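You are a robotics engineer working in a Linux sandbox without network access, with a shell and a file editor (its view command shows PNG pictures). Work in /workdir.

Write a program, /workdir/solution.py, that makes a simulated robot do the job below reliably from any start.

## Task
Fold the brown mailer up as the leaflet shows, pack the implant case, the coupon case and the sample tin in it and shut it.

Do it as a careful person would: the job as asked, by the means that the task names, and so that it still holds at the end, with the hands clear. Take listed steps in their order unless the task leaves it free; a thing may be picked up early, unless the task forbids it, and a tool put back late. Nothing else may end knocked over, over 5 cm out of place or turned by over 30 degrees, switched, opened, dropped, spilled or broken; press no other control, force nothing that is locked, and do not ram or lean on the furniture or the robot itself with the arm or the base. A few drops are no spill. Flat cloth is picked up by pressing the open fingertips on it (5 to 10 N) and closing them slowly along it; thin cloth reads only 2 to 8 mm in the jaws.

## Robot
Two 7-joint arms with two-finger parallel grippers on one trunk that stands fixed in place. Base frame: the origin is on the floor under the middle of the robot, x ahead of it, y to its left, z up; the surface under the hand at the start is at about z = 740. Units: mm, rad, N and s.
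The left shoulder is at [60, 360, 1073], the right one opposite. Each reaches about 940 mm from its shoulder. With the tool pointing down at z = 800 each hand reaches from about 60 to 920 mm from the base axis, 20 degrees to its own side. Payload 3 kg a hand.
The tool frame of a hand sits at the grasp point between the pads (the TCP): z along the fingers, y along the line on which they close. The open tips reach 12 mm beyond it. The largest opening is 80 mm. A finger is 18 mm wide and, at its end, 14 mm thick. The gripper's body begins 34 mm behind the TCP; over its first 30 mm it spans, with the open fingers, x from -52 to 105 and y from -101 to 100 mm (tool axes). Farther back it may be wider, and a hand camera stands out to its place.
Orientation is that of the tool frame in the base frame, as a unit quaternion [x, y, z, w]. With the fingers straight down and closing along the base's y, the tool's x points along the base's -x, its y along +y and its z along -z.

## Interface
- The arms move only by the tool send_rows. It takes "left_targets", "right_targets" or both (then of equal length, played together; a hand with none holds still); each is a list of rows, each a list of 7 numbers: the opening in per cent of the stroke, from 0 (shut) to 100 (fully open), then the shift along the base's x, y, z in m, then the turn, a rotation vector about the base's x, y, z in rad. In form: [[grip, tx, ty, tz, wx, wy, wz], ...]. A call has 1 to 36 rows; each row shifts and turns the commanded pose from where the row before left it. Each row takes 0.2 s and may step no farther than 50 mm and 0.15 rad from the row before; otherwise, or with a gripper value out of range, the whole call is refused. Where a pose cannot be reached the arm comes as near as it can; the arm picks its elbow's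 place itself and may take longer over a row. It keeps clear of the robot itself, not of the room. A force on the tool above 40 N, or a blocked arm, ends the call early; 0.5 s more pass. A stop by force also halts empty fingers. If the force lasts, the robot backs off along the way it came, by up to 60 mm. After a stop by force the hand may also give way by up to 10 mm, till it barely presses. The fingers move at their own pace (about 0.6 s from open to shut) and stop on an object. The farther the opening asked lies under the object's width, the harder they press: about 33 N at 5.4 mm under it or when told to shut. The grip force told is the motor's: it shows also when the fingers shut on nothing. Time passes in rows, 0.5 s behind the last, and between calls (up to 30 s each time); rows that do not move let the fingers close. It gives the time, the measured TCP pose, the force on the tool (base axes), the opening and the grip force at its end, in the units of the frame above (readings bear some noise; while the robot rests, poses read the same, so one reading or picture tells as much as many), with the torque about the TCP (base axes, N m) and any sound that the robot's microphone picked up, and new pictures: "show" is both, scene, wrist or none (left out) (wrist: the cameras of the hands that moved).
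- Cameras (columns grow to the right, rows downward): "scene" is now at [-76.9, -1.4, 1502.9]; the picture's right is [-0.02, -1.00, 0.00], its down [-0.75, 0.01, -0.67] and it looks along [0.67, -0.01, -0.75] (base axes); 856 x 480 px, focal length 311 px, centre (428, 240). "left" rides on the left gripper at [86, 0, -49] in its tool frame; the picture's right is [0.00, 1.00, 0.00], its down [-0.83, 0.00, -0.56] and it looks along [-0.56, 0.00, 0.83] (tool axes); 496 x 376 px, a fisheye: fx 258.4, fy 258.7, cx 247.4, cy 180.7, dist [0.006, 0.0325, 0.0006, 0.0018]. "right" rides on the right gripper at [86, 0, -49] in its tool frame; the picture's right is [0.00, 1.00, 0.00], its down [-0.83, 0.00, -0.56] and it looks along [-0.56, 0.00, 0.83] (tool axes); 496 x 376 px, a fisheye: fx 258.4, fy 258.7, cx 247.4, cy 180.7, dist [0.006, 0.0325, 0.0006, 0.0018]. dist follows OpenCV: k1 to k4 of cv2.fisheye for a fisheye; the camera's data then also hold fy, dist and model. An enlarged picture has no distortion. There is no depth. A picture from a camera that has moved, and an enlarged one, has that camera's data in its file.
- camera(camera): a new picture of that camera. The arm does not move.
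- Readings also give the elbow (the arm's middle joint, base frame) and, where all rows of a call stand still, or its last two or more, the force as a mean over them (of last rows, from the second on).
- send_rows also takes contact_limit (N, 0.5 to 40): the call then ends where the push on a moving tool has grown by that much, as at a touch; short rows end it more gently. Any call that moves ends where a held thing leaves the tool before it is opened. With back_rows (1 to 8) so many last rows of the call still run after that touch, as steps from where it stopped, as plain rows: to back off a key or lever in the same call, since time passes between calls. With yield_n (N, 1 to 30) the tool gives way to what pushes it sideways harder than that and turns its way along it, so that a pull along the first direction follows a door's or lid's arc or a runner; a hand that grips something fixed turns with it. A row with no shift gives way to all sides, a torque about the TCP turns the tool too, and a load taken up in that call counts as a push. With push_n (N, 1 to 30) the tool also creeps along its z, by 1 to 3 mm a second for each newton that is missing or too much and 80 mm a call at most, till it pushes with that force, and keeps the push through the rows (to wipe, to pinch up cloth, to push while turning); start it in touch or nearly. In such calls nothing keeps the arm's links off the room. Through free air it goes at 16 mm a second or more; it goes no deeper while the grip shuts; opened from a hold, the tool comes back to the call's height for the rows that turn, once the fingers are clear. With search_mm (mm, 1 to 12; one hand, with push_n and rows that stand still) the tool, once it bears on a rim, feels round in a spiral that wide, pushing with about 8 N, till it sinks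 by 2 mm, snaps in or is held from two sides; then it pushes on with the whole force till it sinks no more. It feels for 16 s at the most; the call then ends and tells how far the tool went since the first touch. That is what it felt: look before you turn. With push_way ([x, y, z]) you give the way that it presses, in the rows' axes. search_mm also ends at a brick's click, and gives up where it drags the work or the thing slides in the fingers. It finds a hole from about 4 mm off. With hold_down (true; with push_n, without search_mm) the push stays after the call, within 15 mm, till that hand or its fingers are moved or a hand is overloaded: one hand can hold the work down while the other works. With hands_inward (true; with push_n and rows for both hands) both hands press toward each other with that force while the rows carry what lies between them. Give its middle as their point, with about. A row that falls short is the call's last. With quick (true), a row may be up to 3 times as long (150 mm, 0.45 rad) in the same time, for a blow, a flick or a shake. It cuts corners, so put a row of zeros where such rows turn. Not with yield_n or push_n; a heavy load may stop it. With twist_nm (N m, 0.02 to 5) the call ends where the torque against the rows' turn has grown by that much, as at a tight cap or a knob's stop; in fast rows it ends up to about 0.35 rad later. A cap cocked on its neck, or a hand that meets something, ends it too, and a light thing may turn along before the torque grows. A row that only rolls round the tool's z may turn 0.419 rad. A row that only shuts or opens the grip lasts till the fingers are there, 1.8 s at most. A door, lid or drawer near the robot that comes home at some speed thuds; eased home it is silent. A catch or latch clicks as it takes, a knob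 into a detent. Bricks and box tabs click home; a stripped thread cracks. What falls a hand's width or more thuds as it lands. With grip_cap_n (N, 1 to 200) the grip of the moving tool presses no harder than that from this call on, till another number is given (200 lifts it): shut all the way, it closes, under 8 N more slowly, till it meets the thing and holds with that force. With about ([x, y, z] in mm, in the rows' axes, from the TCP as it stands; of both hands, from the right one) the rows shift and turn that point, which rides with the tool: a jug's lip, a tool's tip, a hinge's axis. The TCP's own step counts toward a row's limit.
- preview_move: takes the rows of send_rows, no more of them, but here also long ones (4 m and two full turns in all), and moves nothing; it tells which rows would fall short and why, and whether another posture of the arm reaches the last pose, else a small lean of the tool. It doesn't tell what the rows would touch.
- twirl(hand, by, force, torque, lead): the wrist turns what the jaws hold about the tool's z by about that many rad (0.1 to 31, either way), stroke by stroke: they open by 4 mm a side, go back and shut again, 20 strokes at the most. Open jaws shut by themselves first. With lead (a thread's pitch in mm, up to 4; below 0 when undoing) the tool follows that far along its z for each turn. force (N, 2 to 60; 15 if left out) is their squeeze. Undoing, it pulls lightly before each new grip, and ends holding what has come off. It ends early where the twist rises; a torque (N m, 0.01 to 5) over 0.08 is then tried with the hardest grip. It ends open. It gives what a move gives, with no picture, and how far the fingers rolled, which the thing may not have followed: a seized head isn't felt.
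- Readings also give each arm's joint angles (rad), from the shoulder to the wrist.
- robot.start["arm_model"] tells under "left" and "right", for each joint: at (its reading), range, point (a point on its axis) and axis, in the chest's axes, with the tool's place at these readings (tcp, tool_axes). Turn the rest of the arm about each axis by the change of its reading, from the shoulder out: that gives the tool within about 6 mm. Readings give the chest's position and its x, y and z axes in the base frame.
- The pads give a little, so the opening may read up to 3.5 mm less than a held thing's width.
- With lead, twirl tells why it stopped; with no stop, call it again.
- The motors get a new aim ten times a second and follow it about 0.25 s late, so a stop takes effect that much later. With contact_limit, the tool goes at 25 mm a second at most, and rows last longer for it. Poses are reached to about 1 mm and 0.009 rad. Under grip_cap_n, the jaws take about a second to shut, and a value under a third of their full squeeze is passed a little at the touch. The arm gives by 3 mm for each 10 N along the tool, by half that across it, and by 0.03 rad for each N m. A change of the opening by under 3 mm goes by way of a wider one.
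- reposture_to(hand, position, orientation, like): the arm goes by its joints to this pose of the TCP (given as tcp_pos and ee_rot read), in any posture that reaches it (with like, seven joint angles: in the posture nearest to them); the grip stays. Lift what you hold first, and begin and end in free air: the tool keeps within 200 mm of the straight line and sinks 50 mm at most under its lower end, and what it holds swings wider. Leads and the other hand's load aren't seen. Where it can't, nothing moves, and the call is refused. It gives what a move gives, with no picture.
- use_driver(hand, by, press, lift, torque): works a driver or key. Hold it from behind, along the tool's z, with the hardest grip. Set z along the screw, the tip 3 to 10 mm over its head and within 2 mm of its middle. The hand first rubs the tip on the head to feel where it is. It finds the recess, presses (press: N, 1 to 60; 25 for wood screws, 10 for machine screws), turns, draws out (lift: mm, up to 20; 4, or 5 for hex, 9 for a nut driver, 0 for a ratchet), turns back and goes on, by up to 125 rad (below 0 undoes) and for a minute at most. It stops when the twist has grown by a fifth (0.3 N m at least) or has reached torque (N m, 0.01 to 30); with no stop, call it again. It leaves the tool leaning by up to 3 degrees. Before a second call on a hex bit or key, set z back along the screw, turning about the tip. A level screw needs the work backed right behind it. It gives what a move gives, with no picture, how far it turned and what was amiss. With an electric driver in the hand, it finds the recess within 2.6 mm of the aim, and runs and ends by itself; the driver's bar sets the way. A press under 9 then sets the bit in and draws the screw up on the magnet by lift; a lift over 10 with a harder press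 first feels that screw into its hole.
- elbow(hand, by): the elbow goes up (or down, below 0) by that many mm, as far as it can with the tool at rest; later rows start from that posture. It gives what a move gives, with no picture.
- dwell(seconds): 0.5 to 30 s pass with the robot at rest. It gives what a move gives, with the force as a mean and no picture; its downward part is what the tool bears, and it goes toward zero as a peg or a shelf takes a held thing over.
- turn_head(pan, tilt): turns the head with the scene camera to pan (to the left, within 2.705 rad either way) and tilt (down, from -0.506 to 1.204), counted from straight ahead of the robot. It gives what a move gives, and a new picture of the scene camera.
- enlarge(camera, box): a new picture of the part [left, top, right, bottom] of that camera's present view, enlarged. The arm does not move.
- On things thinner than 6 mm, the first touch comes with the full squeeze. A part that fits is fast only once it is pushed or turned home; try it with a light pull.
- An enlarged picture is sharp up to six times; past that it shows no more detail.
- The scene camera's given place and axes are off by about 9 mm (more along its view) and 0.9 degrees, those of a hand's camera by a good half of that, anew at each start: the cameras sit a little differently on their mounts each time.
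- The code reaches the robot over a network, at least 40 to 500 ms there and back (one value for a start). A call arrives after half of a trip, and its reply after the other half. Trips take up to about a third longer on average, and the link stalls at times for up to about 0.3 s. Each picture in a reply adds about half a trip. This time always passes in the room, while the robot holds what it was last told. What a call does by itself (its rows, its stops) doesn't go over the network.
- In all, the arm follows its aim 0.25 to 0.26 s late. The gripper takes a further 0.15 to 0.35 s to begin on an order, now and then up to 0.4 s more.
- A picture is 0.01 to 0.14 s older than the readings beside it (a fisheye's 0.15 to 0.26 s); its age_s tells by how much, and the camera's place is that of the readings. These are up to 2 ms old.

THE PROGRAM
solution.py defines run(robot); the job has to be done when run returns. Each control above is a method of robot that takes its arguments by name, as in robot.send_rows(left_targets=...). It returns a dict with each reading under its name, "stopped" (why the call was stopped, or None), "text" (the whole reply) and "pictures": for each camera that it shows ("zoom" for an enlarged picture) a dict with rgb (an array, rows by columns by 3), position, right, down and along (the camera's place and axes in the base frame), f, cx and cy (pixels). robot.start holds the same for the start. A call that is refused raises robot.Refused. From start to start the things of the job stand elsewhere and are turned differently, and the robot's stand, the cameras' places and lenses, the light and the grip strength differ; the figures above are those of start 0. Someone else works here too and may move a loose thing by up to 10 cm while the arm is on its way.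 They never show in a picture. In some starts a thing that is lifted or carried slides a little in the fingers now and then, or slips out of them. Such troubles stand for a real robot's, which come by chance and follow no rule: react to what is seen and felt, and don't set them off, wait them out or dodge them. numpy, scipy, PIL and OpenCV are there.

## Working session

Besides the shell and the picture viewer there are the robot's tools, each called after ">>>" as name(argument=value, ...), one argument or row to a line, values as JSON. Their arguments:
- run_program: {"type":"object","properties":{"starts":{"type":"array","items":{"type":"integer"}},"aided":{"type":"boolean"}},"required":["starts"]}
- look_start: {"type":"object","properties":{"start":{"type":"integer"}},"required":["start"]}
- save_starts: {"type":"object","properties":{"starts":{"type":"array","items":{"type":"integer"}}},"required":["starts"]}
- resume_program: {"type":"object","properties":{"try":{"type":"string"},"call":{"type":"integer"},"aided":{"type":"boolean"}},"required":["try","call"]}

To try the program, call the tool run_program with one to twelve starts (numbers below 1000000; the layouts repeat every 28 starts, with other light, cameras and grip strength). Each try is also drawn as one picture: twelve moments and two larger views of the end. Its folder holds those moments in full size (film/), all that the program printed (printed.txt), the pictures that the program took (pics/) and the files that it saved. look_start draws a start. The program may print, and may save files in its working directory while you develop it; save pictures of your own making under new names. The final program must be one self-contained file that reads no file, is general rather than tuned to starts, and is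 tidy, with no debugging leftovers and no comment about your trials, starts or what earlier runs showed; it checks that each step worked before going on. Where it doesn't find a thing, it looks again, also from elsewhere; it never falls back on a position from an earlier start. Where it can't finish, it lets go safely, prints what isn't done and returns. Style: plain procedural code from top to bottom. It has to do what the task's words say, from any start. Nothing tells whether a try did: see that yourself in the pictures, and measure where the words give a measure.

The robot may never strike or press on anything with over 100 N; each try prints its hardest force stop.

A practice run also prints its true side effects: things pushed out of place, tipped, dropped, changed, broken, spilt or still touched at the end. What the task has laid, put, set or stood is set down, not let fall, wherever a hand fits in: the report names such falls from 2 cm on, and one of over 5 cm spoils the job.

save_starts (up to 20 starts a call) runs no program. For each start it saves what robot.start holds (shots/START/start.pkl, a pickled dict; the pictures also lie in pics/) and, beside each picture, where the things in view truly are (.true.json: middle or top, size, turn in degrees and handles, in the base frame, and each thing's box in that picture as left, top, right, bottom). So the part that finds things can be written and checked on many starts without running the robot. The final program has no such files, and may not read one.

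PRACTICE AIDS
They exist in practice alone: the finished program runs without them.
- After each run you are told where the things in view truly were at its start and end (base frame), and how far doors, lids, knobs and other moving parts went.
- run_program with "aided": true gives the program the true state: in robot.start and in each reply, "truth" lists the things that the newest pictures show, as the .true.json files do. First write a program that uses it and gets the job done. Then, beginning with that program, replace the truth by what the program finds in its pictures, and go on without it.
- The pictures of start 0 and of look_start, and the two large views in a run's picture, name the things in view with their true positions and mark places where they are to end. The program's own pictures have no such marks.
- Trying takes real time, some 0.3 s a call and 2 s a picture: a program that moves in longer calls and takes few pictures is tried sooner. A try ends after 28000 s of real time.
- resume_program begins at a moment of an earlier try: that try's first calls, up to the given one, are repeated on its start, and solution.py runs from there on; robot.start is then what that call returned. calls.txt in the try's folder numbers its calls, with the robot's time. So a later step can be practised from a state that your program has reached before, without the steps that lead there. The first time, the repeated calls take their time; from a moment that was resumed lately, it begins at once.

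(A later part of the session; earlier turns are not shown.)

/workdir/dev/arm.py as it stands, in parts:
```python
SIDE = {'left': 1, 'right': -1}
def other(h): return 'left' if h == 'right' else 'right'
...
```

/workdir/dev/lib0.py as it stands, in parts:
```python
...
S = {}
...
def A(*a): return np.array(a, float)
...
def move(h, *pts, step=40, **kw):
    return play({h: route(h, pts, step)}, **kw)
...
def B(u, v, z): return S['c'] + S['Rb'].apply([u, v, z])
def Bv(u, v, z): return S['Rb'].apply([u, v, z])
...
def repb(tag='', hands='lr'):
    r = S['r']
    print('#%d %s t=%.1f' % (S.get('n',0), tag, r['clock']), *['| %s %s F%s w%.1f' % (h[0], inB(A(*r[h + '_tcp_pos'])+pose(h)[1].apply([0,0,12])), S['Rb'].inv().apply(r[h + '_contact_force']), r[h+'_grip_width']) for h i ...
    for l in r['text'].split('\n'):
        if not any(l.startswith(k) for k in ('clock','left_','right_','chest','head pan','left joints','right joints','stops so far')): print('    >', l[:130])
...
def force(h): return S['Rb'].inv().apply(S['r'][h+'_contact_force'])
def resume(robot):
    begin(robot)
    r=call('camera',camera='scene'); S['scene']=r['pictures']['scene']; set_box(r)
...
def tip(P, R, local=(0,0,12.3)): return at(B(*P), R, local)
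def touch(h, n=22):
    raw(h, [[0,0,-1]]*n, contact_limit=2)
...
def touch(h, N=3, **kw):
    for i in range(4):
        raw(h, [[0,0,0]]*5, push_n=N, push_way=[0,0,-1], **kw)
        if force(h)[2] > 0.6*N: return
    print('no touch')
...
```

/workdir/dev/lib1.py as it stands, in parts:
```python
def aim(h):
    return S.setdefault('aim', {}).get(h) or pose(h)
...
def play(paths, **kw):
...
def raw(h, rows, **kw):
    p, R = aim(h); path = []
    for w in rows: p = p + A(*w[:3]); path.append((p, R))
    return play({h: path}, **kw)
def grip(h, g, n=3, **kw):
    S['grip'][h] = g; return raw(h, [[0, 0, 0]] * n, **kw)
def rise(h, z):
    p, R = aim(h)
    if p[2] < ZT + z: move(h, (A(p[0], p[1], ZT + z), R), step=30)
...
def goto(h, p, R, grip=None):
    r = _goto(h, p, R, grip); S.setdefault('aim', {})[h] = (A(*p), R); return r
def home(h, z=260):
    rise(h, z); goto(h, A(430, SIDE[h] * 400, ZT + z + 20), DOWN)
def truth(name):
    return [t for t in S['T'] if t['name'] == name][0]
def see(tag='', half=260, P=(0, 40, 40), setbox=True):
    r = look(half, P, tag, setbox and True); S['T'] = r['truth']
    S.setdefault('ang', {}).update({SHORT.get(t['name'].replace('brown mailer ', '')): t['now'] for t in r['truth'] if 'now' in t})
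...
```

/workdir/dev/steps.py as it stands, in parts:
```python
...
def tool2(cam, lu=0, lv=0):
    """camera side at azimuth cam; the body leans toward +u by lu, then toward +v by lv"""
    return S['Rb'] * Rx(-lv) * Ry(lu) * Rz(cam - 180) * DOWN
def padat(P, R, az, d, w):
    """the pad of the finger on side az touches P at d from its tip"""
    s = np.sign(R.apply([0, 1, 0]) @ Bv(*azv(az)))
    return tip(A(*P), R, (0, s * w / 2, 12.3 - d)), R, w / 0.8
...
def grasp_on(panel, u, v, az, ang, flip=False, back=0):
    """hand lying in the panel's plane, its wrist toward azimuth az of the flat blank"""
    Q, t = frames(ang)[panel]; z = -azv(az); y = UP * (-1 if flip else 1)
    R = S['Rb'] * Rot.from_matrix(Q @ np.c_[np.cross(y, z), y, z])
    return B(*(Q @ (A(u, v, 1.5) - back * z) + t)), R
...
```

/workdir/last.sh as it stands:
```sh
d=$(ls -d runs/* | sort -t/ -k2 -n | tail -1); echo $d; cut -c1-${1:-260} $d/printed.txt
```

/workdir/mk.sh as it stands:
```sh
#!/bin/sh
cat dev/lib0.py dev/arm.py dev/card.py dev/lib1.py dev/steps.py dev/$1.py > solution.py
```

```bash
cd /workdir
cat >> dev/steps.py <<'E'
def turned(pose_, P, axis, deg):
    Q = Rot.from_rotvec(np.radians(deg) * Bv(*axis)); c = B(*P)
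    return c + Q.apply(pose_[0] - c), Q * pose_[1]
def wall_grip(s, f=90, u=55, r=52):
    R = tool2(0 if s > 0 else 180, s * 28); return turned((B(s * u, -51.5, 1.5 + r), R), (0, -51.5, 1.5), (1, 0, 0), 90 - f)
def pinch_front(h, f):
    s = -SIDE[h]; p, R = wall_grip(s, f); back = R.apply([0, 0, -1])
    goto(h, p + 90 * back + (0, 0, 40), R, 100); move(h, (p + 60 * back, R), (p, R), step=20); grip(h, 0, 5); repb('pinch')
    play({h: [wall_grip(s, a) for a in np.linspace(f, 90, 8)]}); see('upright', 220, (0, 0, 40), False)
def side_lift(h):
    s = -SIDE[h]; g = other(h); p0 = aim(g); az = 0 if s > 0 else 180
    roll = lambda a: turned(p0, (-s * 93.5, 0, 0), (0, -s, 0), a)
    play({g: [roll(a) for a in (2, 4, 6, 8, 10)]}); repb('rolled'); see('', 300, (0, 0, 40), False); print(truth('brown mailer %s inner wall' % h)['centre'])
    def E(o, r=145): t = np.radians(o); return A(s * (93.5 + r * np.cos(t)), 0, 1.5 + r * np.sin(t))
    def P(o, r, d=22): return padat(E(o, r), tool2(-90, s * 15 * min(1, (90 - o) / 40)), az, d, 80)
    p, R, _ = P(16, 165); goto(h, p + (0, 0, 90), R, 100); move(h, (p, R), step=20); move(h, P(18, 152), P(20, 146), step=4); repb('ramp')
    play({h: [P(o, 145) for o in np.linspace(22, 40, 8)], g: [roll(a) for a in np.linspace(9, 0, 8)]}); repb('40'); see('', 300, (0, 0, 40), False)
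    touch(g, 10, hold_down=True); repb('held'); see('', 300, (0, 0, 40), True)
    play({h: [P(o, 143) for o in np.linspace(44, 94, 12)]}); repb('94'); see('', 300, (0, 0, 40), False)
    play({h: [P(o, 143) for o in np.linspace(88, 40, 7)]}); raw(h, [[0, 0, 20]] * 3); see('free', 300, (0, 0, 40), False)
def side_roll(h, o0):
    s = -SIDE[h]; R = tool2(-90)
    def K(u, z, w): return tip((s * (u + w / 2), 0, z), R), R, w / 0.8
    def E(o, d=18): t = np.radians(o); return K(93.5 + 145 * np.cos(t) + 16, 1.5 + 145 * np.sin(t) - d, 46)
    def F(phi, r): t = np.radians(phi); return K(90 - r * np.sin(t) + 5 * np.cos(t) + 14, 70 + r * np.cos(t) + 4 * np.sin(t), 46)
    def G(psi, r): t = np.radians(psi); u = 86.7 - r * np.cos(t) - 1.5 * np.sin(t); return K(u, 70.5 - r * np.sin(t) + 1.5 * np.cos(t), 95.5 - u)
    p = E(o0 - 12)[0]; move(h, (p + (0, 0, 75), R, 57), (p, R), step=20)
    def go(tag, path):
        r = play({h: path}); repb(tag); see('', 220, (s * 60, 0, 40), False)
        if r['stopped']: raise SystemExit
    go('up', [E(o) for o in np.arange(o0 - 8, 91, 4)])
    go('45', [F(a, 55) for a in range(5, 46, 7)]); go('90', [F(a, 52) for a in range(50, 91, 8)])
    go('down 40', [G(a, 36) for a in range(0, 41, 8)]); go('down 70', [G(a, 40) for a in range(46, 71, 6)])
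    go('down 88', [G(a, 42) for a in range(74, 89, 4)])
    go('squeeze', [G(90, 42)[:2] + (0,)] * 5)
    go('open', [G(90, 42)[:2] + (45,)] * 4); raw(h, [[0, 0, 20]] * 5); see('free', 220, (0, 0, 40), False)
E
cat > dev/e31.py <<'E'
def run(robot):
    resume(robot); S['grip']={'left':100,'right':75}
    home('left',160); rise('right',150); see(); pinch_front('right',S['ang']['F']); side_lift('left'); side_roll('left',S['ang']['oL'])
E
./mk.sh e31; tail -1 runs/047_start13/calls.txt
```

```text
131 183.9 s enlarge
```

>>> resume_program(
  try="047_start13",
  call=131,
  aided=true,
)

```text
start 13: the program crashed; ended at 207 s after 13 calls; force stops 0; side effects: lab box front is still touched; picture: runs/048_start13/film.png
truly, at the start (base frame, mm): brown mailer middle [507.0, 42.0, 741.0], turned -115.0 degrees; implant case middle [521.0, 401.0, 749.0], turned -108.0 degrees; brown mailer inside top [511.0, 40.0, 743.0], turned -115.0 degrees; coupon case middle [466.0, -266.0, 748.0], turned -75.0 degrees; sample tin middle [633.0, -331.0, 749.0], turned -96.0 degrees; brown mailer left wall top middle [577.0, 193.0, 741.0], turned to -0.0 degrees (shut 90.0, open 0.0); brown mailer left inner wall middle [592.0, 226.0, 741.0], turned to -0.0 degrees (shut 90.0, open 0.0); brown mailer left outer wall middle [561.0, 158.0, 741.0], turned to -0.0 degrees (shut 90.0, open 0.0); brown mailer left back ear middle [631.0, 109.0, 741.0], turned to 0.0 degrees (shut 90.0, open 0.0); brown mailer left front ear middle [478.0, 180.0, 741.0], turned to -0.0 degrees (shut 90.0, open 0.0); brown mailer left lid wing middle [706.0, 68.0, 741.0], turned to 0.0 degrees (shut 90.0, open 0.0); brown mailer right lid wing middle [616.0, -127.0,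 741.0], turned to 0.0 degrees (shut 90.0, open 0.0); brown mailer back wall middle [585.0, 6.0, 741.0], turned to -0.0 degrees (shut 90.0, open 0.0); brown mailer front wall middle [429.0, 78.0, 741.0], turned to 0.0 degrees (shut 90.0, open 0.0); brown mailer lid middle [662.0, -30.0, 741.0], turned to -0.0 degrees (shut 90.0, open 0.0); brown mailer right back ear middle [536.0, -96.0, 741.0], turned to 0.0 degrees (shut 90.0, open 0.0)
truly, at the end (base frame, mm): brown mailer middle [422.0, 42.0, 755.0], turned -90.0 degrees; implant case middle [521.0, 401.0, 749.0], turned -108.0 degrees; brown mailer inside top [426.0, 42.0, 757.0], turned -90.0 degrees; coupon case middle [466.0, -266.0, 748.0], turned -75.0 degrees; sample tin middle [633.0, -331.0, 749.0], turned -96.0 degrees; brown mailer front wall middle [370.0, 39.0, 789.0], turned to 89.6 degrees (shut 90.0, open 0.0); brown mailer right front ear middle [370.0, -73.0, 776.0], turned to -0.8 degrees (shut 90.0, open 0.0); brown mailer right outer wall middle [422.0, -85.0, 743.0], turned to 2.7 degrees (shut 90.0, open 0.0); brown mailer right wall top middle [422.0, -123.0, 741.0], turned to 3.3 degrees (shut 90.0, open 0.0); brown mailer back wall middle [489.0, 39.0, 786.0], turned to 64.0 degrees (shut 90.0, open 0.0); brown mailer right back ear middle [488.0, -73.0, 773.0], turned to -1.1 degrees (shut 90.0, open 0.0); brown mailer left front ear middle [393.0, 133.0, 798.0], turned to 78.6 degrees (shut 90.0, open 0.0); brown mailer right inner wall middle [422.0, -160.0, 742.0], turned to 0.2 degrees (shut 90.0, open 0.0); brown mailer left back ear middle [468.0, 131.0, 805.0], turned to 79.4 degrees (shut 90.0, open 0.0); brown mailer right lid wing middle [553.0, -71.0, 806.0], turned to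 0.0 degrees (shut 90.0, open 0.0); brown mailer lid middle [554.0, 35.0, 818.0], turned to -63.1 degrees (shut 90.0, open 0.0)
truly, parts that move: brown mailer left wall top turns from 90 (shut) to 0 (open) degrees: -0 at the start, -0 to -0 on the way, -0 at the end; brown mailer left inner wall turns from 90 (shut) to 0 (open) degrees: -0 at the start, -0 to -0 on the way, -0 at the end; brown mailer left outer wall turns from 90 (shut) to 0 (open) degrees: -0 at the start, -0 to 0.3 on the way, 0.3 at the end; brown mailer left back ear turns from 90 (shut) to 0 (open) degrees: 0 at the start, -1.2 to 142 on the way, 79.4 at the end; brown mailer left front ear turns from 90 (shut) to 0 (open) degrees: -0 at the start, -0.8 to 141.2 on the way, 78.6 at the end; brown mailer left lid wing turns from 90 (shut) to 0 (open) degrees: 0 at the start, -22.7 to 0 on the way, -5 at the end; brown mailer right lid wing turns from 90 (shut) to 0 (open) degrees: 0 at the start, 0 to 0 on the way, 0 at the end; brown mailer back wall turns from 90 (shut) to 0 (open) degrees: -0 at the start, -0 to 77.3 on the way, 64 at the end
     #5 ang: eRB=-1 eRF=-1 tR=1 B=61 F=62 Lid=-65 box [ 1. -0.  2.] yaw -90 tilt 0
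#9 pinch t=202.3 | l [-352.1    8.3  168.2] F[ 0.3 -0.   0.3] w79.8 | r [ 49.3 -70.6  37.4] F[-0.1 -0.3  0.1] w2.6
    upright #11 ang: F=89 eRF=-1 tR=1 B=63 eRB=-1 eLF=79 eLB=79 Lid=-64 box [0. 0. 2.] yaw -90 tilt 1
#12 rolled t=206.3 | l [-352.     8.3  168.2] F[-0.9 -0.7  0.1] w79.8 | r [ 58.3 -52.3  51.3] F[-1.8 -1.3  4.1] w2.6
     #13 ang: F=90 eRF=-1 oR=3 tR=3 B=64 eRB=-1 eLF=79 eLB=79 Lid=-63 box [ 6. -0. 16.] yaw -90 tilt 6
Traceback (most recent call last):
  File "solution.py", line 532, in run
    home('left',160); rise('right',150); see(); pinch_front('right',S['ang']['F']); side_lift('left'); side_roll('left',S['ang']['oL'])
                                                                                    ~~~~~~~~~^^^^^^^^
  File "solution.py", line 506, in side_lift
    play({g: [roll(a) for a in (2, 4, 6, 8, 10)]}); repb('rolled'); see('', 300, (0, 0, 40), False); print(truth('brown mailer %s inner wall' % h)['centre'])
                                                                                                           ~~~~~^^^^^^^^^^^^^^^^^^^^^^^^^^^^^^^^^^
  File "solution.py", line 281, in truth
    return [t for t in S['T'] if t['name'] == name][0]
           ~~~~~~~~~~~~~~~~~~~~~~~~~~~~~~~~~~~~~~~~^^^
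IndexError: list index out of range
```

```bash
cd /workdir; ./last.sh | head -22
```

```text
runs/048_start13
     #5 ang: eRB=-1 eRF=-1 tR=1 B=61 F=62 Lid=-65 box [ 1. -0.  2.] yaw -90 tilt 0
#9 pinch t=202.3 | l [-352.1    8.3  168.2] F[ 0.3 -0.   0.3] w79.8 | r [ 49.3 -70.6  37.4] F[-0.1 -0.3  0.1] w2.6
    upright #11 ang: F=89 eRF=-1 tR=1 B=63 eRB=-1 eLF=79 eLB=79 Lid=-64 box [0. 0. 2.] yaw -90 tilt 1
#12 rolled t=206.3 | l [-352.     8.3  168.2] F[-0.9 -0.7  0.1] w79.8 | r [ 58.3 -52.3  51.3] F[-1.8 -1.3  4.1] w2.6
     #13 ang: F=90 eRF=-1 oR=3 tR=3 B=64 eRB=-1 eLF=79 eLB=79 Lid=-63 box [ 6. -0. 16.] yaw -90 tilt 6
Traceback (most recent call last):
  File "solution.py", line 532, in run
    home('left',160); rise('right',150); see(); pinch_front('right',S['ang']['F']); side_lift('left'); side_roll('left',S['ang']['oL'])
                                                                                    ~~~~~~~~~^^^^^^^^
  File "solution.py", line 506, in side_lift
    play({g: [roll(a) for a in (2, 4, 6, 8, 10)]}); repb('rolled'); see('', 300, (0, 0, 40), False); print(truth('brown mailer %s inner wall' % h)['centre'])
                                                                                                           ~~~~~^^^^^^^^^^^^^^^^^^^^^^^^^^^^^^^^^^
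  File "solution.py", line 281, in truth
    return [t for t in S['T'] if t['name'] == name][0]
           ~~~~~~~~~~~~~~~~~~~~~~~~~~~~~~~~~~~~~~~~^^^
IndexError: list index out of range
```

```bash
cd /workdir; sed -i "s/; print(truth('brown mailer %s inner wall' % h)\['centre'\])//" dev/steps.py; ./mk.sh e31
```

```text
(no output)
```

>>> resume_program(
  try="047_start13",
  call=131,
  aided=true,
)

```text
start 13: the program ran to its end; ended at 238 s after 36 calls; force stops 0; side effects: lab box front is still touched; lab box left side is still touched; lab box left inner is still touched; picture: runs/049_start13/film.png
truly, at the start (base frame, mm): brown mailer middle [507.0, 42.0, 741.0], turned -115.0 degrees; implant case middle [521.0, 401.0, 749.0], turned -108.0 degrees; brown mailer inside top [511.0, 40.0, 743.0], turned -115.0 degrees; coupon case middle [466.0, -266.0, 748.0], turned -75.0 degrees; sample tin middle [633.0, -331.0, 749.0], turned -96.0 degrees; brown mailer left wall top middle [577.0, 193.0, 741.0], turned to -0.0 degrees (shut 90.0, open 0.0); brown mailer left inner wall middle [592.0, 226.0, 741.0], turned to -0.0 degrees (shut 90.0, open 0.0); brown mailer left outer wall middle [561.0, 158.0, 741.0], turned to -0.0 degrees (shut 90.0, open 0.0); brown mailer left back ear middle [631.0, 109.0, 741.0], turned to 0.0 degrees (shut 90.0, open 0.0); brown mailer left front ear middle [478.0, 180.0, 741.0], turned to -0.0 degrees (shut 90.0, open 0.0); brown mailer left lid wing middle [706.0, 68.0, 741.0], turned to 0.0 degrees (shut 90.0, open 0.0); brown mailer right lid wing middle [616.0, -127.0, 741.0], turned to 0.0 degrees (shut 90.0, open 0.0); brown mailer back wall middle [585.0, 6.0, 741.0],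 turned to -0.0 degrees (shut 90.0, open 0.0); brown mailer front wall middle [429.0, 78.0, 741.0], turned to 0.0 degrees (shut 90.0, open 0.0); brown mailer lid middle [662.0, -30.0, 741.0], turned to -0.0 degrees (shut 90.0, open 0.0); brown mailer right back ear middle [536.0, -96.0, 741.0], turned to 0.0 degrees (shut 90.0, open 0.0)
truly, at the end (base frame, mm): brown mailer middle [422.0, 46.0, 742.0], turned -90.0 degrees; implant case middle [521.0, 401.0, 749.0], turned -108.0 degrees; brown mailer inside top [426.0, 46.0, 743.0], turned -90.0 degrees; coupon case middle [466.0, -266.0, 748.0], turned -75.0 degrees; sample tin middle [633.0, -331.0, 749.0], turned -96.0 degrees; brown mailer left inner wall middle [422.0, 121.0, 780.0], turned to 79.1 degrees (shut 90.0, open 0.0); brown mailer left outer wall middle [422.0, 140.0, 776.0], turned to 90.0 degrees (shut 90.0, open 0.0); brown mailer left wall top middle [422.0, 136.0, 811.0], turned to 80.1 degrees (shut 90.0, open 0.0); brown mailer left front ear middle [393.0, 136.0, 775.0], turned to 89.5 degrees (shut 90.0, open 0.0); brown mailer left back ear middle [466.0, 136.0, 781.0], turned to 89.6 degrees (shut 90.0, open 0.0); brown mailer front wall middle [371.0, 46.0, 776.0], turned to 90.1 degrees (shut 90.0, open 0.0); brown mailer right front ear middle [370.0, -66.0, 775.0], turned to -0.8 degrees (shut 90.0, open 0.0); brown mailer right outer wall middle [422.0, -82.0, 742.0], turned to 0.3 degrees (shut 90.0, open 0.0); brown mailer back wall middle [488.0, 46.0, 774.0], turned to 65.6 degrees (shut 90.0, open 0.0); brown mailer left lid wing middle [551.0, 154.0, 807.0], turned to -5.1 degrees (shut 90.0, open 0.0); brown mailer right back ear middle [488.0, -66.0, 772.0], turned to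 -1.0 degrees (shut 90.0, open 0.0)
truly, parts that move: brown mailer left wall top turns from 90 (shut) to 0 (open) degrees: -0 at the start, -0 to 82.6 on the way, 80.1 at the end; brown mailer left inner wall turns from 90 (shut) to 0 (open) degrees: -0 at the start, -0 to 79.2 on the way, 79.1 at the end; brown mailer left outer wall turns from 90 (shut) to 0 (open) degrees: -0 at the start, -0 to 90.3 on the way, 90 at the end; brown mailer left back ear turns from 90 (shut) to 0 (open) degrees: 0 at the start, 0 to 89.9 on the way, 89.6 at the end; brown mailer left front ear turns from 90 (shut) to 0 (open) degrees: -0 at the start, -0 to 89.8 on the way, 89.5 at the end; brown mailer left lid wing turns from 90 (shut) to 0 (open) degrees: 0 at the start, -5.1 to 0 on the way, -5.1 at the end; brown mailer right lid wing turns from 90 (shut) to 0 (open) degrees: 0 at the start, 0 to 0 on the way, 0 at the end; brown mailer back wall turns from 90 (shut) to 0 (open) degrees: -0 at the start, -0 to 66.1 on the way, 65.6 at the end
[-0.1 -0.7 -0.4] w79.8 | r [ 57.5 -52.1  50.9] F[-0.3 -0.2  2.9] w2.5
     #13 ang: F=90 eRF=-1 oR=3 tR=3 B=63 eRB=-1 eLF=79 eLB=79 Lid=-64 box [ 5. -1. 15.] yaw -90 tilt 6
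#16 ramp t=212.6 | l [-188.6    0.1   41.2] F[-6.2  1.6  1.3] w79.8 | r [ 59.7 -51.8  49.1] F[ 4.2 -0.1  0.7] w2.5
#17 40 t=214.8 | l [-160.4   -0.3   85. ] F[-1.7  0.8 -0.4] w79.8 | r [ 50.2 -50.5  45.3] F[ 1.1 -0.8  2.4] w2.5
     #18 ang: iL=14 F=90 eRF=-1 tL=27 oL=17 eLF=79 eLB=79 B=64 tR=1 eRB=-1 box [3. 1. 3.] yaw -90 tilt 1
#19 held t=216.6 | l [-159.6   -0.5   85.1] F[-2.2 -0.5  0.4] w79.8 | r [ 50.3 -51.   42.4] F[5.2 0.2 9.6] w2.5
     #20 ang: iL=13 F=90 eRF=-1 tL=28 oL=17 eLF=79 eLB=79 B=64 tR=1 eRB=-1 box [2. 1. 2.] yaw -90 tilt 0
#21 94 t=219.8 | l [-43.9   0.8 122.1] F[-0.6 -0.2 -0.7] w79.8 | r [ 48.8 -52.   42.4] F[1.3 1.6 5. ] w2.5
     #22 ang: iL=8 F=90 eRF=-1 tL=30 oL=78 eLF=88 eLB=84 B=64 tR=1 eRB=-1 box [0. 0. 1.] yaw -90 tilt 0
    free #25 ang: F=89 eRF=-1 iL=1 tL=16 B=65 eRB=-1 tR=1 eLB=79 oL=30 eLF=82 box [-1. -1.  2.] yaw -90 tilt 0
#27 up t=230.3 | l [-131.    -1.1  129. ] F[0.2 0.4 0.1] w46.0 | r [ 48.3 -52.2  42.3] F[ 5.4  1.  12.1] w2.5
     #28 ang: iL=5 F=90 eRF=-1 tL=25 oL=76 eLB=83 eLF=88 B=66 eRB=-1 tR=1 wL=-5 box [0. 0. 2.] yaw -90 tilt 0
#29 45 t=232.3 | l [-94.6   0.8 115.5] F[-0.5 -0.8  0.7] w46.1 | r [ 48.2 -52.3  42.2] F[1.5 1.5 8.9] w2.5
     #30 ang: iL=8 tL=32 F=89 eRF=-1 oL=90 eLB=90 eLF=90 B=66 eRB=-1 tR=1 wL=-5 box [-1.  0.  2.] yaw -90 tilt 0
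#31 90 t=234.2 | l [-74.1   1.7  76. ] F[-0.7  0.1  1.3] w46.1 | r [ 48.3 -52.4  42.2] F[-0.4  1.8  9.9] w2.5
     #32 ang: tL=76 iL=11 oL=90 F=90 eRF=-1 eLF=90 eLB=90 B=66 eRB=-1 wL=-5 tR=1 box [-1. -1.  2.] yaw -90 tilt 0
#33 down 40 t=236.2 | l [-76.2   1.2  49.3] F[ 0.4 -1.4  2. ] w37.6 | r [ 48.5 -52.5  42.1] F[-0.3  0.9 10.2] w2.5
     #34 ang: tL=83 iL=47 oL=90 eLF=90 eLB=90 F=90 eRF=-1 B=66 wL=-5 eRB=-1 tR=1 box [-0. -1.  1.] yaw -90 tilt 0
#35 TROUBLE t=238.2 | l [-83.4   0.1  34.9] F[-3.2  1.7 -1.6] w23.8 | r [ 48.2 -52.4  42.1] F[-2.8  2.5 10.9] w2.5
    > stopped in row 5 (left hand): the held thing left the tool; the commanded pose is now the measured one
#35 down 70 t=238.2 | l [-83.4   0.1  34.9] F[-3.2  1.7 -1.6] w23.8 | r [ 48.2 -52.4  42.1] F[-2.8  2.5 10.9] w2.5
    > stopped in row 5 (left hand): the held thing left the tool; the commanded pose is now the measured one
     #36 ang: iL=79 oL=90 tL=80 eLF=90 eLB=90 F=90 eRF=-1 B=66 wL=-5 eRB=-1 tR=1 box [-0. -1.  2.] yaw -90 tilt 0
```

```bash
cd /workdir; ./last.sh | head -22
```

```text
runs/049_start13
     #5 ang: eRB=-1 eRF=-1 tR=1 B=61 F=62 Lid=-65 box [ 1. -0.  2.] yaw -90 tilt 0
#9 pinch t=202.3 | l [-351.6    8.6  168.2] F[-0.9  0.3 -0.3] w79.8 | r [ 48.7 -70.5  37.5] F[-0.3 -0.1  0.6] w2.5
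    upright #11 ang: F=89 eRF=-1 B=63 tR=1 eRB=-1 eLF=79 eLB=79 Lid=-64 box [ 2. -0.  2.] yaw -90 tilt 0
#12 rolled t=206.4 | l [-351.9    8.5  167.8] F[-0.1 -0.7 -0.4] w79.8 | r [ 57.5 -52.1  50.9] F[-0.3 -0.2  2.9] w2.5
     #13 ang: F=90 eRF=-1 oR=3 tR=3 B=63 eRB=-1 eLF=79 eLB=79 Lid=-64 box [ 5. -1. 15.] yaw -90 tilt 6
#16 ramp t=212.6 | l [-188.6    0.1   41.2] F[-6.2  1.6  1.3] w79.8 | r [ 59.7 -51.8  49.1] F[ 4.2 -0.1  0.7] w2.5
#17 40 t=214.8 | l [-160.4   -0.3   85. ] F[-1.7  0.8 -0.4] w79.8 | r [ 50.2 -50.5  45.3] F[ 1.1 -0.8  2.4] w2.5
     #18 ang: iL=14 F=90 eRF=-1 tL=27 oL=17 eLF=79 eLB=79 B=64 tR=1 eRB=-1 box [3. 1. 3.] yaw -90 tilt 1
#19 held t=216.6 | l [-159.6   -0.5   85.1] F[-2.2 -0.5  0.4] w79.8 | r [ 50.3 -51.   42.4] F[5.2 0.2 9.6] w2.5
     #20 ang: iL=13 F=90 eRF=-1 tL=28 oL=17 eLF=79 eLB=79 B=64 tR=1 eRB=-1 box [2. 1. 2.] yaw -90 tilt 0
#21 94 t=219.8 | l [-43.9   0.8 122.1] F[-0.6 -0.2 -0.7] w79.8 | r [ 48.8 -52.   42.4] F[1.3 1.6 5. ] w2.5
     #22 ang: iL=8 F=90 eRF=-1 tL=30 oL=78 eLF=88 eLB=84 B=64 tR=1 eRB=-1 box [0. 0. 1.] yaw -90 tilt 0
    free #25 ang: F=89 eRF=-1 iL=1 tL=16 B=65 eRB=-1 tR=1 eLB=79 oL=30 eLF=82 box [-1. -1.  2.] yaw -90 tilt 0
#27 up t=230.3 | l [-131.    -1.1  129. ] F[0.2 0.4 0.1] w46.0 | r [ 48.3 -52.2  42.3] F[ 5.4  1.  12.1] w2.5
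     #28 ang: iL=5 F=90 eRF=-1 tL=25 oL=76 eLB=83 eLF=88 B=66 eRB=-1 tR=1 wL=-5 box [0. 0. 2.] yaw -90 tilt 0
#29 45 t=232.3 | l [-94.6   0.8 115.5] F[-0.5 -0.8  0.7] w46.1 | r [ 48.2 -52.3  42.2] F[1.5 1.5 8.9] w2.5
     #30 ang: iL=8 tL=32 F=89 eRF=-1 oL=90 eLB=90 eLF=90 B=66 eRB=-1 tR=1 wL=-5 box [-1.  0.  2.] yaw -90 tilt 0
#31 90 t=234.2 | l [-74.1   1.7  76. ] F[-0.7  0.1  1.3] w46.1 | r [ 48.3 -52.4  42.2] F[-0.4  1.8  9.9] w2.5
     #32 ang: tL=76 iL=11 oL=90 F=90 eRF=-1 eLF=90 eLB=90 B=66 eRB=-1 wL=-5 tR=1 box [-1. -1.  2.] yaw -90 tilt 0
#33 down 40 t=236.2 | l [-76.2   1.2  49.3] F[ 0.4 -1.4  2. ] w37.6 | r [ 48.5 -52.5  42.1] F[-0.3  0.9 10.2] w2.5
     #34 ang: tL=83 iL=47 oL=90 eLF=90 eLB=90 F=90 eRF=-1 B=66 wL=-5 eRB=-1 tR=1 box [-0. -1.  1.] yaw -90 tilt 0
```

```bash
cd /workdir; tail -1 runs/049_start13/calls.txt; cat > dev/e32.py <<'E'
def run(robot):
    resume(robot); S['grip']={'left':30,'right':0}; h='left'; s=-1; R=tool2(-90)
    def K(u, z, w): return tip((s * (u + w / 2), 0, z), R), R, w / 0.8
    def go(tag, path):
        r = play({h: path}); repb(tag); see('', 160, (s * 40, 0, 40), False)
    go('18',[K(78,30,18)]*3); go('12',[K(83,29,12)]*3); go('shut',[K(85,29,10)[:2]+(0,)]*5)
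    go('open',[K(85,29,10)[:2]+(45,)]*4); raw(h, [[0, 0, 20]] * 5); see('free', 160, (0, 0, 40), False)
    R=tool2(-90); P=lambda v,z: (tip((-105,v,z),R),R,0)
    home('left',160); see('free', 160, (0, 0, 40), False)
    def G(b, l, back=0): return grasp_on('Lid', -85, 205, 140, {'B': b, 'Lid': l}, True, back)
    b0,l0=S['ang']['B'],S['ang']['Lid']
    goto(h, *G(b0, -40, 130), 60); move(h, G(b0,l0+8,110), G(b0, l0+8), step=20); see('astride', 260, (0, 80, 80), False); grip(h, 0, 5); repb('pinched')
    for b in (70,75,80,85,90): move(h,G(b,l0+8-(b-b0)*0.8),step=2); repb(str(b)); see('', 200, (0, 40, 60), False)
    grip(h,60,4); move(h,G(90,l0+8-(90-b0)*0.8,110),step=20); see('free', 200, (0, 40, 60), False)
E
./mk.sh e32
```

```text
167 238.3 s enlarge
```

>>> resume_program(
  try="049_start13",
  call=167,
  aided=true,
)

```text
start 13: the program crashed; ended at 253 s after 14 calls; force stops 0; side effects: lab box front is still touched; picture: runs/050_start13/film.png
truly, at the start (base frame, mm): brown mailer middle [507.0, 42.0, 741.0], turned -115.0 degrees; implant case middle [521.0, 401.0, 749.0], turned -108.0 degrees; brown mailer inside top [511.0, 40.0, 743.0], turned -115.0 degrees; coupon case middle [466.0, -266.0, 748.0], turned -75.0 degrees; sample tin middle [633.0, -331.0, 749.0], turned -96.0 degrees; brown mailer left wall top middle [577.0, 193.0, 741.0], turned to -0.0 degrees (shut 90.0, open 0.0); brown mailer left inner wall middle [592.0, 226.0, 741.0], turned to -0.0 degrees (shut 90.0, open 0.0); brown mailer left outer wall middle [561.0, 158.0, 741.0], turned to -0.0 degrees (shut 90.0, open 0.0); brown mailer left back ear middle [631.0, 109.0, 741.0], turned to 0.0 degrees (shut 90.0, open 0.0); brown mailer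 left front ear middle [478.0, 180.0, 741.0], turned to -0.0 degrees (shut 90.0, open 0.0); brown mailer left lid wing middle [706.0, 68.0, 741.0], turned to 0.0 degrees (shut 90.0, open 0.0); brown mailer right lid wing middle [616.0, -127.0, 741.0], turned to 0.0 degrees (shut 90.0, open 0.0); brown mailer back wall middle [585.0, 6.0, 741.0], turned to -0.0 degrees (shut 90.0, open 0.0); brown mailer front wall middle [429.0, 78.0, 741.0], turned to 0.0 degrees (shut 90.0, open 0.0); brown mailer lid middle [662.0, -30.0, 741.0], turned to -0.0 degrees (shut 90.0, open 0.0); brown mailer right back ear middle [536.0, -96.0, 741.0], turned to 0.0 degrees (shut 90.0, open 0.0)
truly, at the end (base frame, mm): brown mailer middle [422.0, 47.0, 741.0], turned -90.0 degrees; implant case middle [521.0, 401.0, 749.0], turned -108.0 degrees; brown mailer inside top [426.0, 47.0, 743.0], turned -90.0 degrees; sample tin middle [633.0, -331.0, 749.0], turned -96.0 degrees; brown mailer front wall middle [370.0, 47.0, 776.0], turned to 89.4 degrees (shut 90.0, open 0.0); brown mailer right front ear middle [370.0, -66.0, 775.0], turned to -0.8 degrees (shut 90.0, open 0.0); brown mailer right outer wall middle [422.0, -81.0, 742.0], turned to 0.2 degrees (shut 90.0, open 0.0); brown mailer back wall middle [488.0, 47.0, 773.0], turned to 65.8 degrees (shut 90.0, open 0.0); brown mailer right back ear middle [487.0, -66.0, 771.0], turned to -1.0 degrees (shut 90.0, open 0.0); brown mailer right wall top middle [422.0, -119.0, 742.0], turned to 1.1 degrees (shut 90.0, open 0.0); brown mailer left front ear middle [393.0, 139.0, 775.0], turned to 85.5 degrees (shut 90.0, open 0.0); brown mailer right inner wall middle [422.0, -156.0, 743.0], turned to 0.1 degrees (shut 90.0, open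 0.0); brown mailer left inner wall middle [422.0, 154.0, 813.0], turned to 61.5 degrees (shut 90.0, open 0.0); brown mailer left back ear middle [467.0, 141.0, 781.0], turned to 79.4 degrees (shut 90.0, open 0.0); brown mailer left outer wall middle [422.0, 163.0, 768.0], turned to 48.7 degrees (shut 90.0, open 0.0); brown mailer right lid wing middle [551.0, -61.0, 809.0], turned to 0.0 degrees (shut 90.0, open 0.0)
truly, parts that move: brown mailer left wall top turns from 90 (shut) to 0 (open) degrees: -0 at the start, -0 to 84.8 on the way, 47.2 at the end; brown mailer left inner wall turns from 90 (shut) to 0 (open) degrees: -0 at the start, -0 to 111.5 on the way, 61.5 at the end; brown mailer left outer wall turns from 90 (shut) to 0 (open) degrees: -0 at the start, -0 to 90.3 on the way, 48.7 at the end; brown mailer left back ear turns from 90 (shut) to 0 (open) degrees: 0 at the start, 0 to 90.3 on the way, 79.4 at the end; brown mailer left front ear turns from 90 (shut) to 0 (open) degrees: -0 at the start, -0 to 89.8 on the way, 85.5 at the end; brown mailer left lid wing turns from 90 (shut) to 0 (open) degrees: 0 at the start, -5.1 to 0 on the way, -5.1 at the end; brown mailer right lid wing turns from 90 (shut) to 0 (open) degrees: 0 at the start, 0 to 0 on the way, 0 at the end; brown mailer back wall turns from 90 (shut) to 0 (open) degrees: -0 at the start, -0 to 66 on the way, 65.8 at the end
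#2 TROUBLE t=241.1 | l [-87.    0.6  33.2] F[ 0.   0.1 -0.4] w18.2 | r [ 47.8 -51.9  42.2] F[2.  1.  5.2] w2.9
    > stopped in row 3 (left hand): the held thing left the tool; the commanded pose is now the measured one
#2 18 t=241.1 | l [-87.    0.6  33.2] F[ 0.   0.1 -0.4] w18.2 | r [ 47.8 -51.9  42.2] F[2.  1.  5.2] w2.9
    > stopped in row 3 (left hand): the held thing left the tool; the commanded pose is now the measured one
     #3 ang: iL=94 oL=89 tL=73 eLF=89 eLB=89 F=90 eRF=-1 B=65 wL=-5 eRB=-1 tR=1 box [-1.  0.  2.] yaw -90 tilt 0
#4 12 t=242.9 | l [-89.5  -0.1  28.8] F[-1.2  1.6  1.8] w12.7 | r [ 47.6 -52.4  41.9] F[-2.5  0.3  9.2] w2.9
     #5 ang: iL=106 oL=90 eLF=90 tL=70 eLB=89 F=90 eRF=-1 B=65 eRB=-1 wL=-5 tR=1 box [-1.  0.  2.] yaw -90 tilt 0
#6 shut t=245.2 | l [-90.1  -0.2  28.8] F[-1.8  0.8  0.3] w8.8 | r [ 48.2 -52.4  42. ] F[ 2.1 -1.   8. ] w2.9
     #7 ang: iL=112 oL=90 eLF=90 tL=68 eLB=90 F=90 eRF=-1 B=65 eRB=-1 wL=-5 tR=1 box [-0. -1.  2.] yaw -90 tilt 0
#8 open t=247.1 | l [-89.7  -0.4  29. ] F[ 1.7  0.3 -0.5] w36.0 | r [ 47.6 -52.4  42.1] F[-3.6  0.3  7.5] w2.9
     #9 ang: oL=89 iL=95 eLF=89 tL=66 eLB=89 F=90 eRF=-1 B=65 eRB=-1 wL=-5 tR=1 box [-1.  0.  1.] yaw -90 tilt 0
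    free #11 ang: F=89 eRF=-1 iL=62 tL=47 eLB=79 eLF=86 oL=50 B=65 eRB=-1 tR=1 wL=-5 box [-1.  0.  2.] yaw -90 tilt 0
    free #14 ang: F=89 eRF=-1 B=66 eRB=-1 tR=1 eLF=86 iL=62 eLB=79 oL=49 box [-1.  0.  1.] yaw -90 tilt 0
Traceback (most recent call last):
  File "solution.py", line 540, in run
    b0,l0=S['ang']['B'],S['ang']['Lid']
                        ~~~~~~~~^^^^^^^
KeyError: 'Lid'
```

```bash
cd /workdir; ./last.sh | head -14
```

```text
runs/050_start13
#2 TROUBLE t=241.1 | l [-87.    0.6  33.2] F[ 0.   0.1 -0.4] w18.2 | r [ 47.8 -51.9  42.2] F[2.  1.  5.2] w2.9
    > stopped in row 3 (left hand): the held thing left the tool; the commanded pose is now the measured one
#2 18 t=241.1 | l [-87.    0.6  33.2] F[ 0.   0.1 -0.4] w18.2 | r [ 47.8 -51.9  42.2] F[2.  1.  5.2] w2.9
    > stopped in row 3 (left hand): the held thing left the tool; the commanded pose is now the measured one
     #3 ang: iL=94 oL=89 tL=73 eLF=89 eLB=89 F=90 eRF=-1 B=65 wL=-5 eRB=-1 tR=1 box [-1.  0.  2.] yaw -90 tilt 0
#4 12 t=242.9 | l [-89.5  -0.1  28.8] F[-1.2  1.6  1.8] w12.7 | r [ 47.6 -52.4  41.9] F[-2.5  0.3  9.2] w2.9
     #5 ang: iL=106 oL=90 eLF=90 tL=70 eLB=89 F=90 eRF=-1 B=65 eRB=-1 wL=-5 tR=1 box [-1.  0.  2.] yaw -90 tilt 0
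#6 shut t=245.2 | l [-90.1  -0.2  28.8] F[-1.8  0.8  0.3] w8.8 | r [ 48.2 -52.4  42. ] F[ 2.1 -1.   8. ] w2.9
     #7 ang: iL=112 oL=90 eLF=90 tL=68 eLB=90 F=90 eRF=-1 B=65 eRB=-1 wL=-5 tR=1 box [-0. -1.  2.] yaw -90 tilt 0
#8 open t=247.1 | l [-89.7  -0.4  29. ] F[ 1.7  0.3 -0.5] w36.0 | r [ 47.6 -52.4  42.1] F[-3.6  0.3  7.5] w2.9
     #9 ang: oL=89 iL=95 eLF=89 tL=66 eLB=89 F=90 eRF=-1 B=65 eRB=-1 wL=-5 tR=1 box [-1.  0.  1.] yaw -90 tilt 0
    free #11 ang: F=89 eRF=-1 iL=62 tL=47 eLB=79 eLF=86 oL=50 B=65 eRB=-1 tR=1 wL=-5 box [-1.  0.  2.] yaw -90 tilt 0
    free #14 ang: F=89 eRF=-1 B=66 eRB=-1 tR=1 eLF=86 iL=62 eLB=79 oL=49 box [-1.  0.  1.] yaw -90 tilt 0
```

```bash
cd /workdir; cat > dev/e32.py <<'E'
def run(robot):
    resume(robot); S['grip']={'left':30,'right':0}; h='left'; s=-1; R=tool2(-90)
    def K(u, z, w): return tip((s * (u + w / 2), 0, z), R), R, w / 0.8
    def go(tag, path, **kw):
        r = play({h: path}, **kw); repb(tag,'l'); see('', 160, (s * 40, 0, 40), False)
    go('12',[K(83,32,12)]*4); go('10',[K(85,32,10)]*4)
    for z in (29,27,25,23,21,19):
        go('z%d'%z,[K(85,z,10)]*2)
        if force(h)[2]>14: break
    go('open',[aim(h)+(45,)]*4); raw(h, [[0, 0, 20]] * 5); see('free', 160, (0, 0, 40), False)
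E
./mk.sh e32
```

```text
(no output)
```

>>> resume_program(
  try="049_start13",
  call=167,
  aided=true,
)

```text
start 13: the program ran to its end; ended at 252 s after 17 calls; force stops 0; side effects: lab box front is still touched; picture: runs/051_start13/film.png
truly, at the start (base frame, mm): brown mailer middle [507.0, 42.0, 741.0], turned -115.0 degrees; implant case middle [521.0, 401.0, 749.0], turned -108.0 degrees; brown mailer inside top [511.0, 40.0, 743.0], turned -115.0 degrees; coupon case middle [466.0, -266.0, 748.0], turned -75.0 degrees; sample tin middle [633.0, -331.0, 749.0], turned -96.0 degrees; brown mailer left wall top middle [577.0, 193.0, 741.0], turned to -0.0 degrees (shut 90.0, open 0.0); brown mailer left inner wall middle [592.0, 226.0, 741.0], turned to -0.0 degrees (shut 90.0, open 0.0); brown mailer left outer wall middle [561.0, 158.0, 741.0], turned to -0.0 degrees (shut 90.0, open 0.0); brown mailer left back ear middle [631.0, 109.0, 741.0], turned to 0.0 degrees (shut 90.0, open 0.0); brown mailer left front ear middle [478.0, 180.0, 741.0], turned to -0.0 degrees (shut 90.0, open 0.0); brown mailer left lid wing middle [706.0, 68.0, 741.0], turned to 0.0 degrees (shut 90.0, open 0.0); brown mailer right lid wing middle [616.0, -127.0, 741.0], turned to 0.0 degrees (shut 90.0, open 0.0); brown mailer back wall middle [585.0, 6.0, 741.0], turned to -0.0 degrees (shut 90.0, open 0.0); brown mailer front wall middle [429.0, 78.0, 741.0], turned to 0.0 degrees (shut 90.0, open 0.0); brown mailer lid middle [662.0, -30.0, 741.0], turned to -0.0 degrees (shut 90.0, open 0.0); brown mailer right back ear middle [536.0, -96.0, 741.0], turned to 0.0 degrees (shut 90.0, open 0.0)
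truly, at the end (base frame, mm): brown mailer middle [422.0, 47.0, 742.0], turned -90.0 degrees; implant case middle [521.0, 401.0, 749.0], turned -108.0 degrees; brown mailer inside top [426.0, 47.0, 743.0], turned -90.0 degrees; sample tin middle [633.0, -331.0, 749.0], turned -96.0 degrees; brown mailer front wall middle [370.0, 47.0, 776.0], turned to 89.3 degrees (shut 90.0, open 0.0); brown mailer right front ear middle [370.0, -66.0, 774.0], turned to -0.8 degrees (shut 90.0, open 0.0); brown mailer left inner wall middle [422.0, 152.0, 812.0], turned to 63.6 degrees (shut 90.0, open 0.0); brown mailer left wall top middle [422.0, 184.0, 798.0], turned to 47.2 degrees (shut 90.0, open 0.0); brown mailer right outer wall middle [422.0, -81.0, 742.0], turned to 0.2 degrees (shut 90.0, open 0.0); brown mailer left front ear middle [393.0, 139.0, 775.0], turned to 85.6 degrees (shut 90.0, open 0.0); brown mailer left back ear middle [467.0, 141.0, 781.0], turned to 79.4 degrees (shut 90.0, open 0.0); brown mailer left outer wall middle [422.0, 163.0, 768.0], turned to 49.7 degrees (shut 90.0, open 0.0); brown mailer back wall middle [488.0, 47.0, 773.0], turned to 65.4 degrees (shut 90.0, open 0.0); brown mailer right back ear middle [487.0, -66.0, 771.0], turned to -1.0 degrees (shut 90.0, open 0.0); brown mailer right wall top middle [422.0, -119.0, 742.0], turned to 1.1 degrees (shut 90.0, open 0.0); brown mailer right inner wall middle [422.0, -156.0, 743.0], turned to 0.1 degrees (shut 90.0, open 0.0)
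truly, parts that move: brown mailer left wall top turns from 90 (shut) to 0 (open) degrees: -0 at the start, -0 to 84.8 on the way, 47.2 at the end; brown mailer left inner wall turns from 90 (shut) to 0 (open) degrees: -0 at the start, -0 to 109.1 on the way, 63.6 at the end; brown mailer left outer wall turns from 90 (shut) to 0 (open) degrees: -0 at the start, -0 to 90.3 on the way, 49.7 at the end; brown mailer left back ear turns from 90 (shut) to 0 (open) degrees: 0 at the start, 0 to 90 on the way, 79.4 at the end; brown mailer left front ear turns from 90 (shut) to 0 (open) degrees: -0 at the start, -0 to 90 on the way, 85.6 at the end; brown mailer left lid wing turns from 90 (shut) to 0 (open) degrees: 0 at the start, 0 to 0 on the way, 0 at the end; brown mailer right lid wing turns from 90 (shut) to 0 (open) degrees: 0 at the start, 0 to 0 on the way, 0 at the end; brown mailer back wall turns from 90 (shut) to 0 (open) degrees: -0 at the start, -0 to 65.4 on the way, 65.4 at the end
#2 12 t=240.9 | l [-88.2   0.2  34.3] F[2.4 0.1 2. ] w14.3
     #3 ang: iL=100 oL=90 tL=72 eLF=90 eLB=90 F=90 eRF=-1 B=65 eRB=-1 tR=1 Lid=-61 box [-1. -1.  1.] yaw -90 tilt 0
#4 10 t=242.7 | l [-89.7  -0.1  34. ] F[-3.  -0.2 10.5] w11.5
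     #5 ang: iL=107 oL=90 tL=69 eLF=90 eLB=90 F=90 eRF=-1 B=65 eRB=-1 tR=1 Lid=-61 box [-1. -1.  1.] yaw -90 tilt 0
#6 z29 t=244.0 | l [-89.5   0.1  32. ] F[-1.7  1.1  8.8] w11.4
     #7 ang: iL=108 oL=90 tL=69 eLF=90 eLB=90 F=90 eRF=-1 B=65 eRB=-1 tR=1 Lid=-61 box [-1. -1.  1.] yaw -90 tilt 0
#8 z27 t=245.2 | l [-89.5   0.   28.3] F[-2.3  2.6  4.5] w10.7
     #9 ang: iL=109 oL=90 eLF=90 tL=69 eLB=90 F=90 eRF=-1 B=65 eRB=-1 tR=1 Lid=-61 box [-0. -1.  1.] yaw -90 tilt 0
#10 z25 t=246.4 | l [-89.6  -0.2  27.9] F[-1.7  3.7  5.3] w10.6
     #11 ang: iL=109 oL=90 eLF=90 tL=69 eLB=90 F=90 eRF=-1 B=65 eRB=-1 tR=1 Lid=-61 box [-0. -1.  1.] yaw -90 tilt 0
#12 z23 t=247.5 | l [-89.6  -0.2  27.8] F[-3.8 -2.  16.4] w10.6
     #13 ang: iL=109 oL=90 eLF=90 tL=69 eLB=90 F=90 eRF=-1 B=65 eRB=-1 tR=1 Lid=-61 box [-0. -1.  1.] yaw -90 tilt 0
#14 open t=249.9 | l [-89.5  -0.   28. ] F[ 2.6 -0.2  1.3] w36.6
     #15 ang: oL=89 iL=90 eLF=89 tL=70 eLB=89 F=90 eRF=-1 B=65 eRB=-1 tR=1 Lid=-61 box [-1.  0.  1.] yaw -90 tilt 0
    free #17 ang: F=89 eRF=-1 iL=64 tL=47 eLF=86 eLB=79 oL=50 B=65 eRB=-1 tR=1 box [-1.  0.  2.] yaw -90 tilt 0
```

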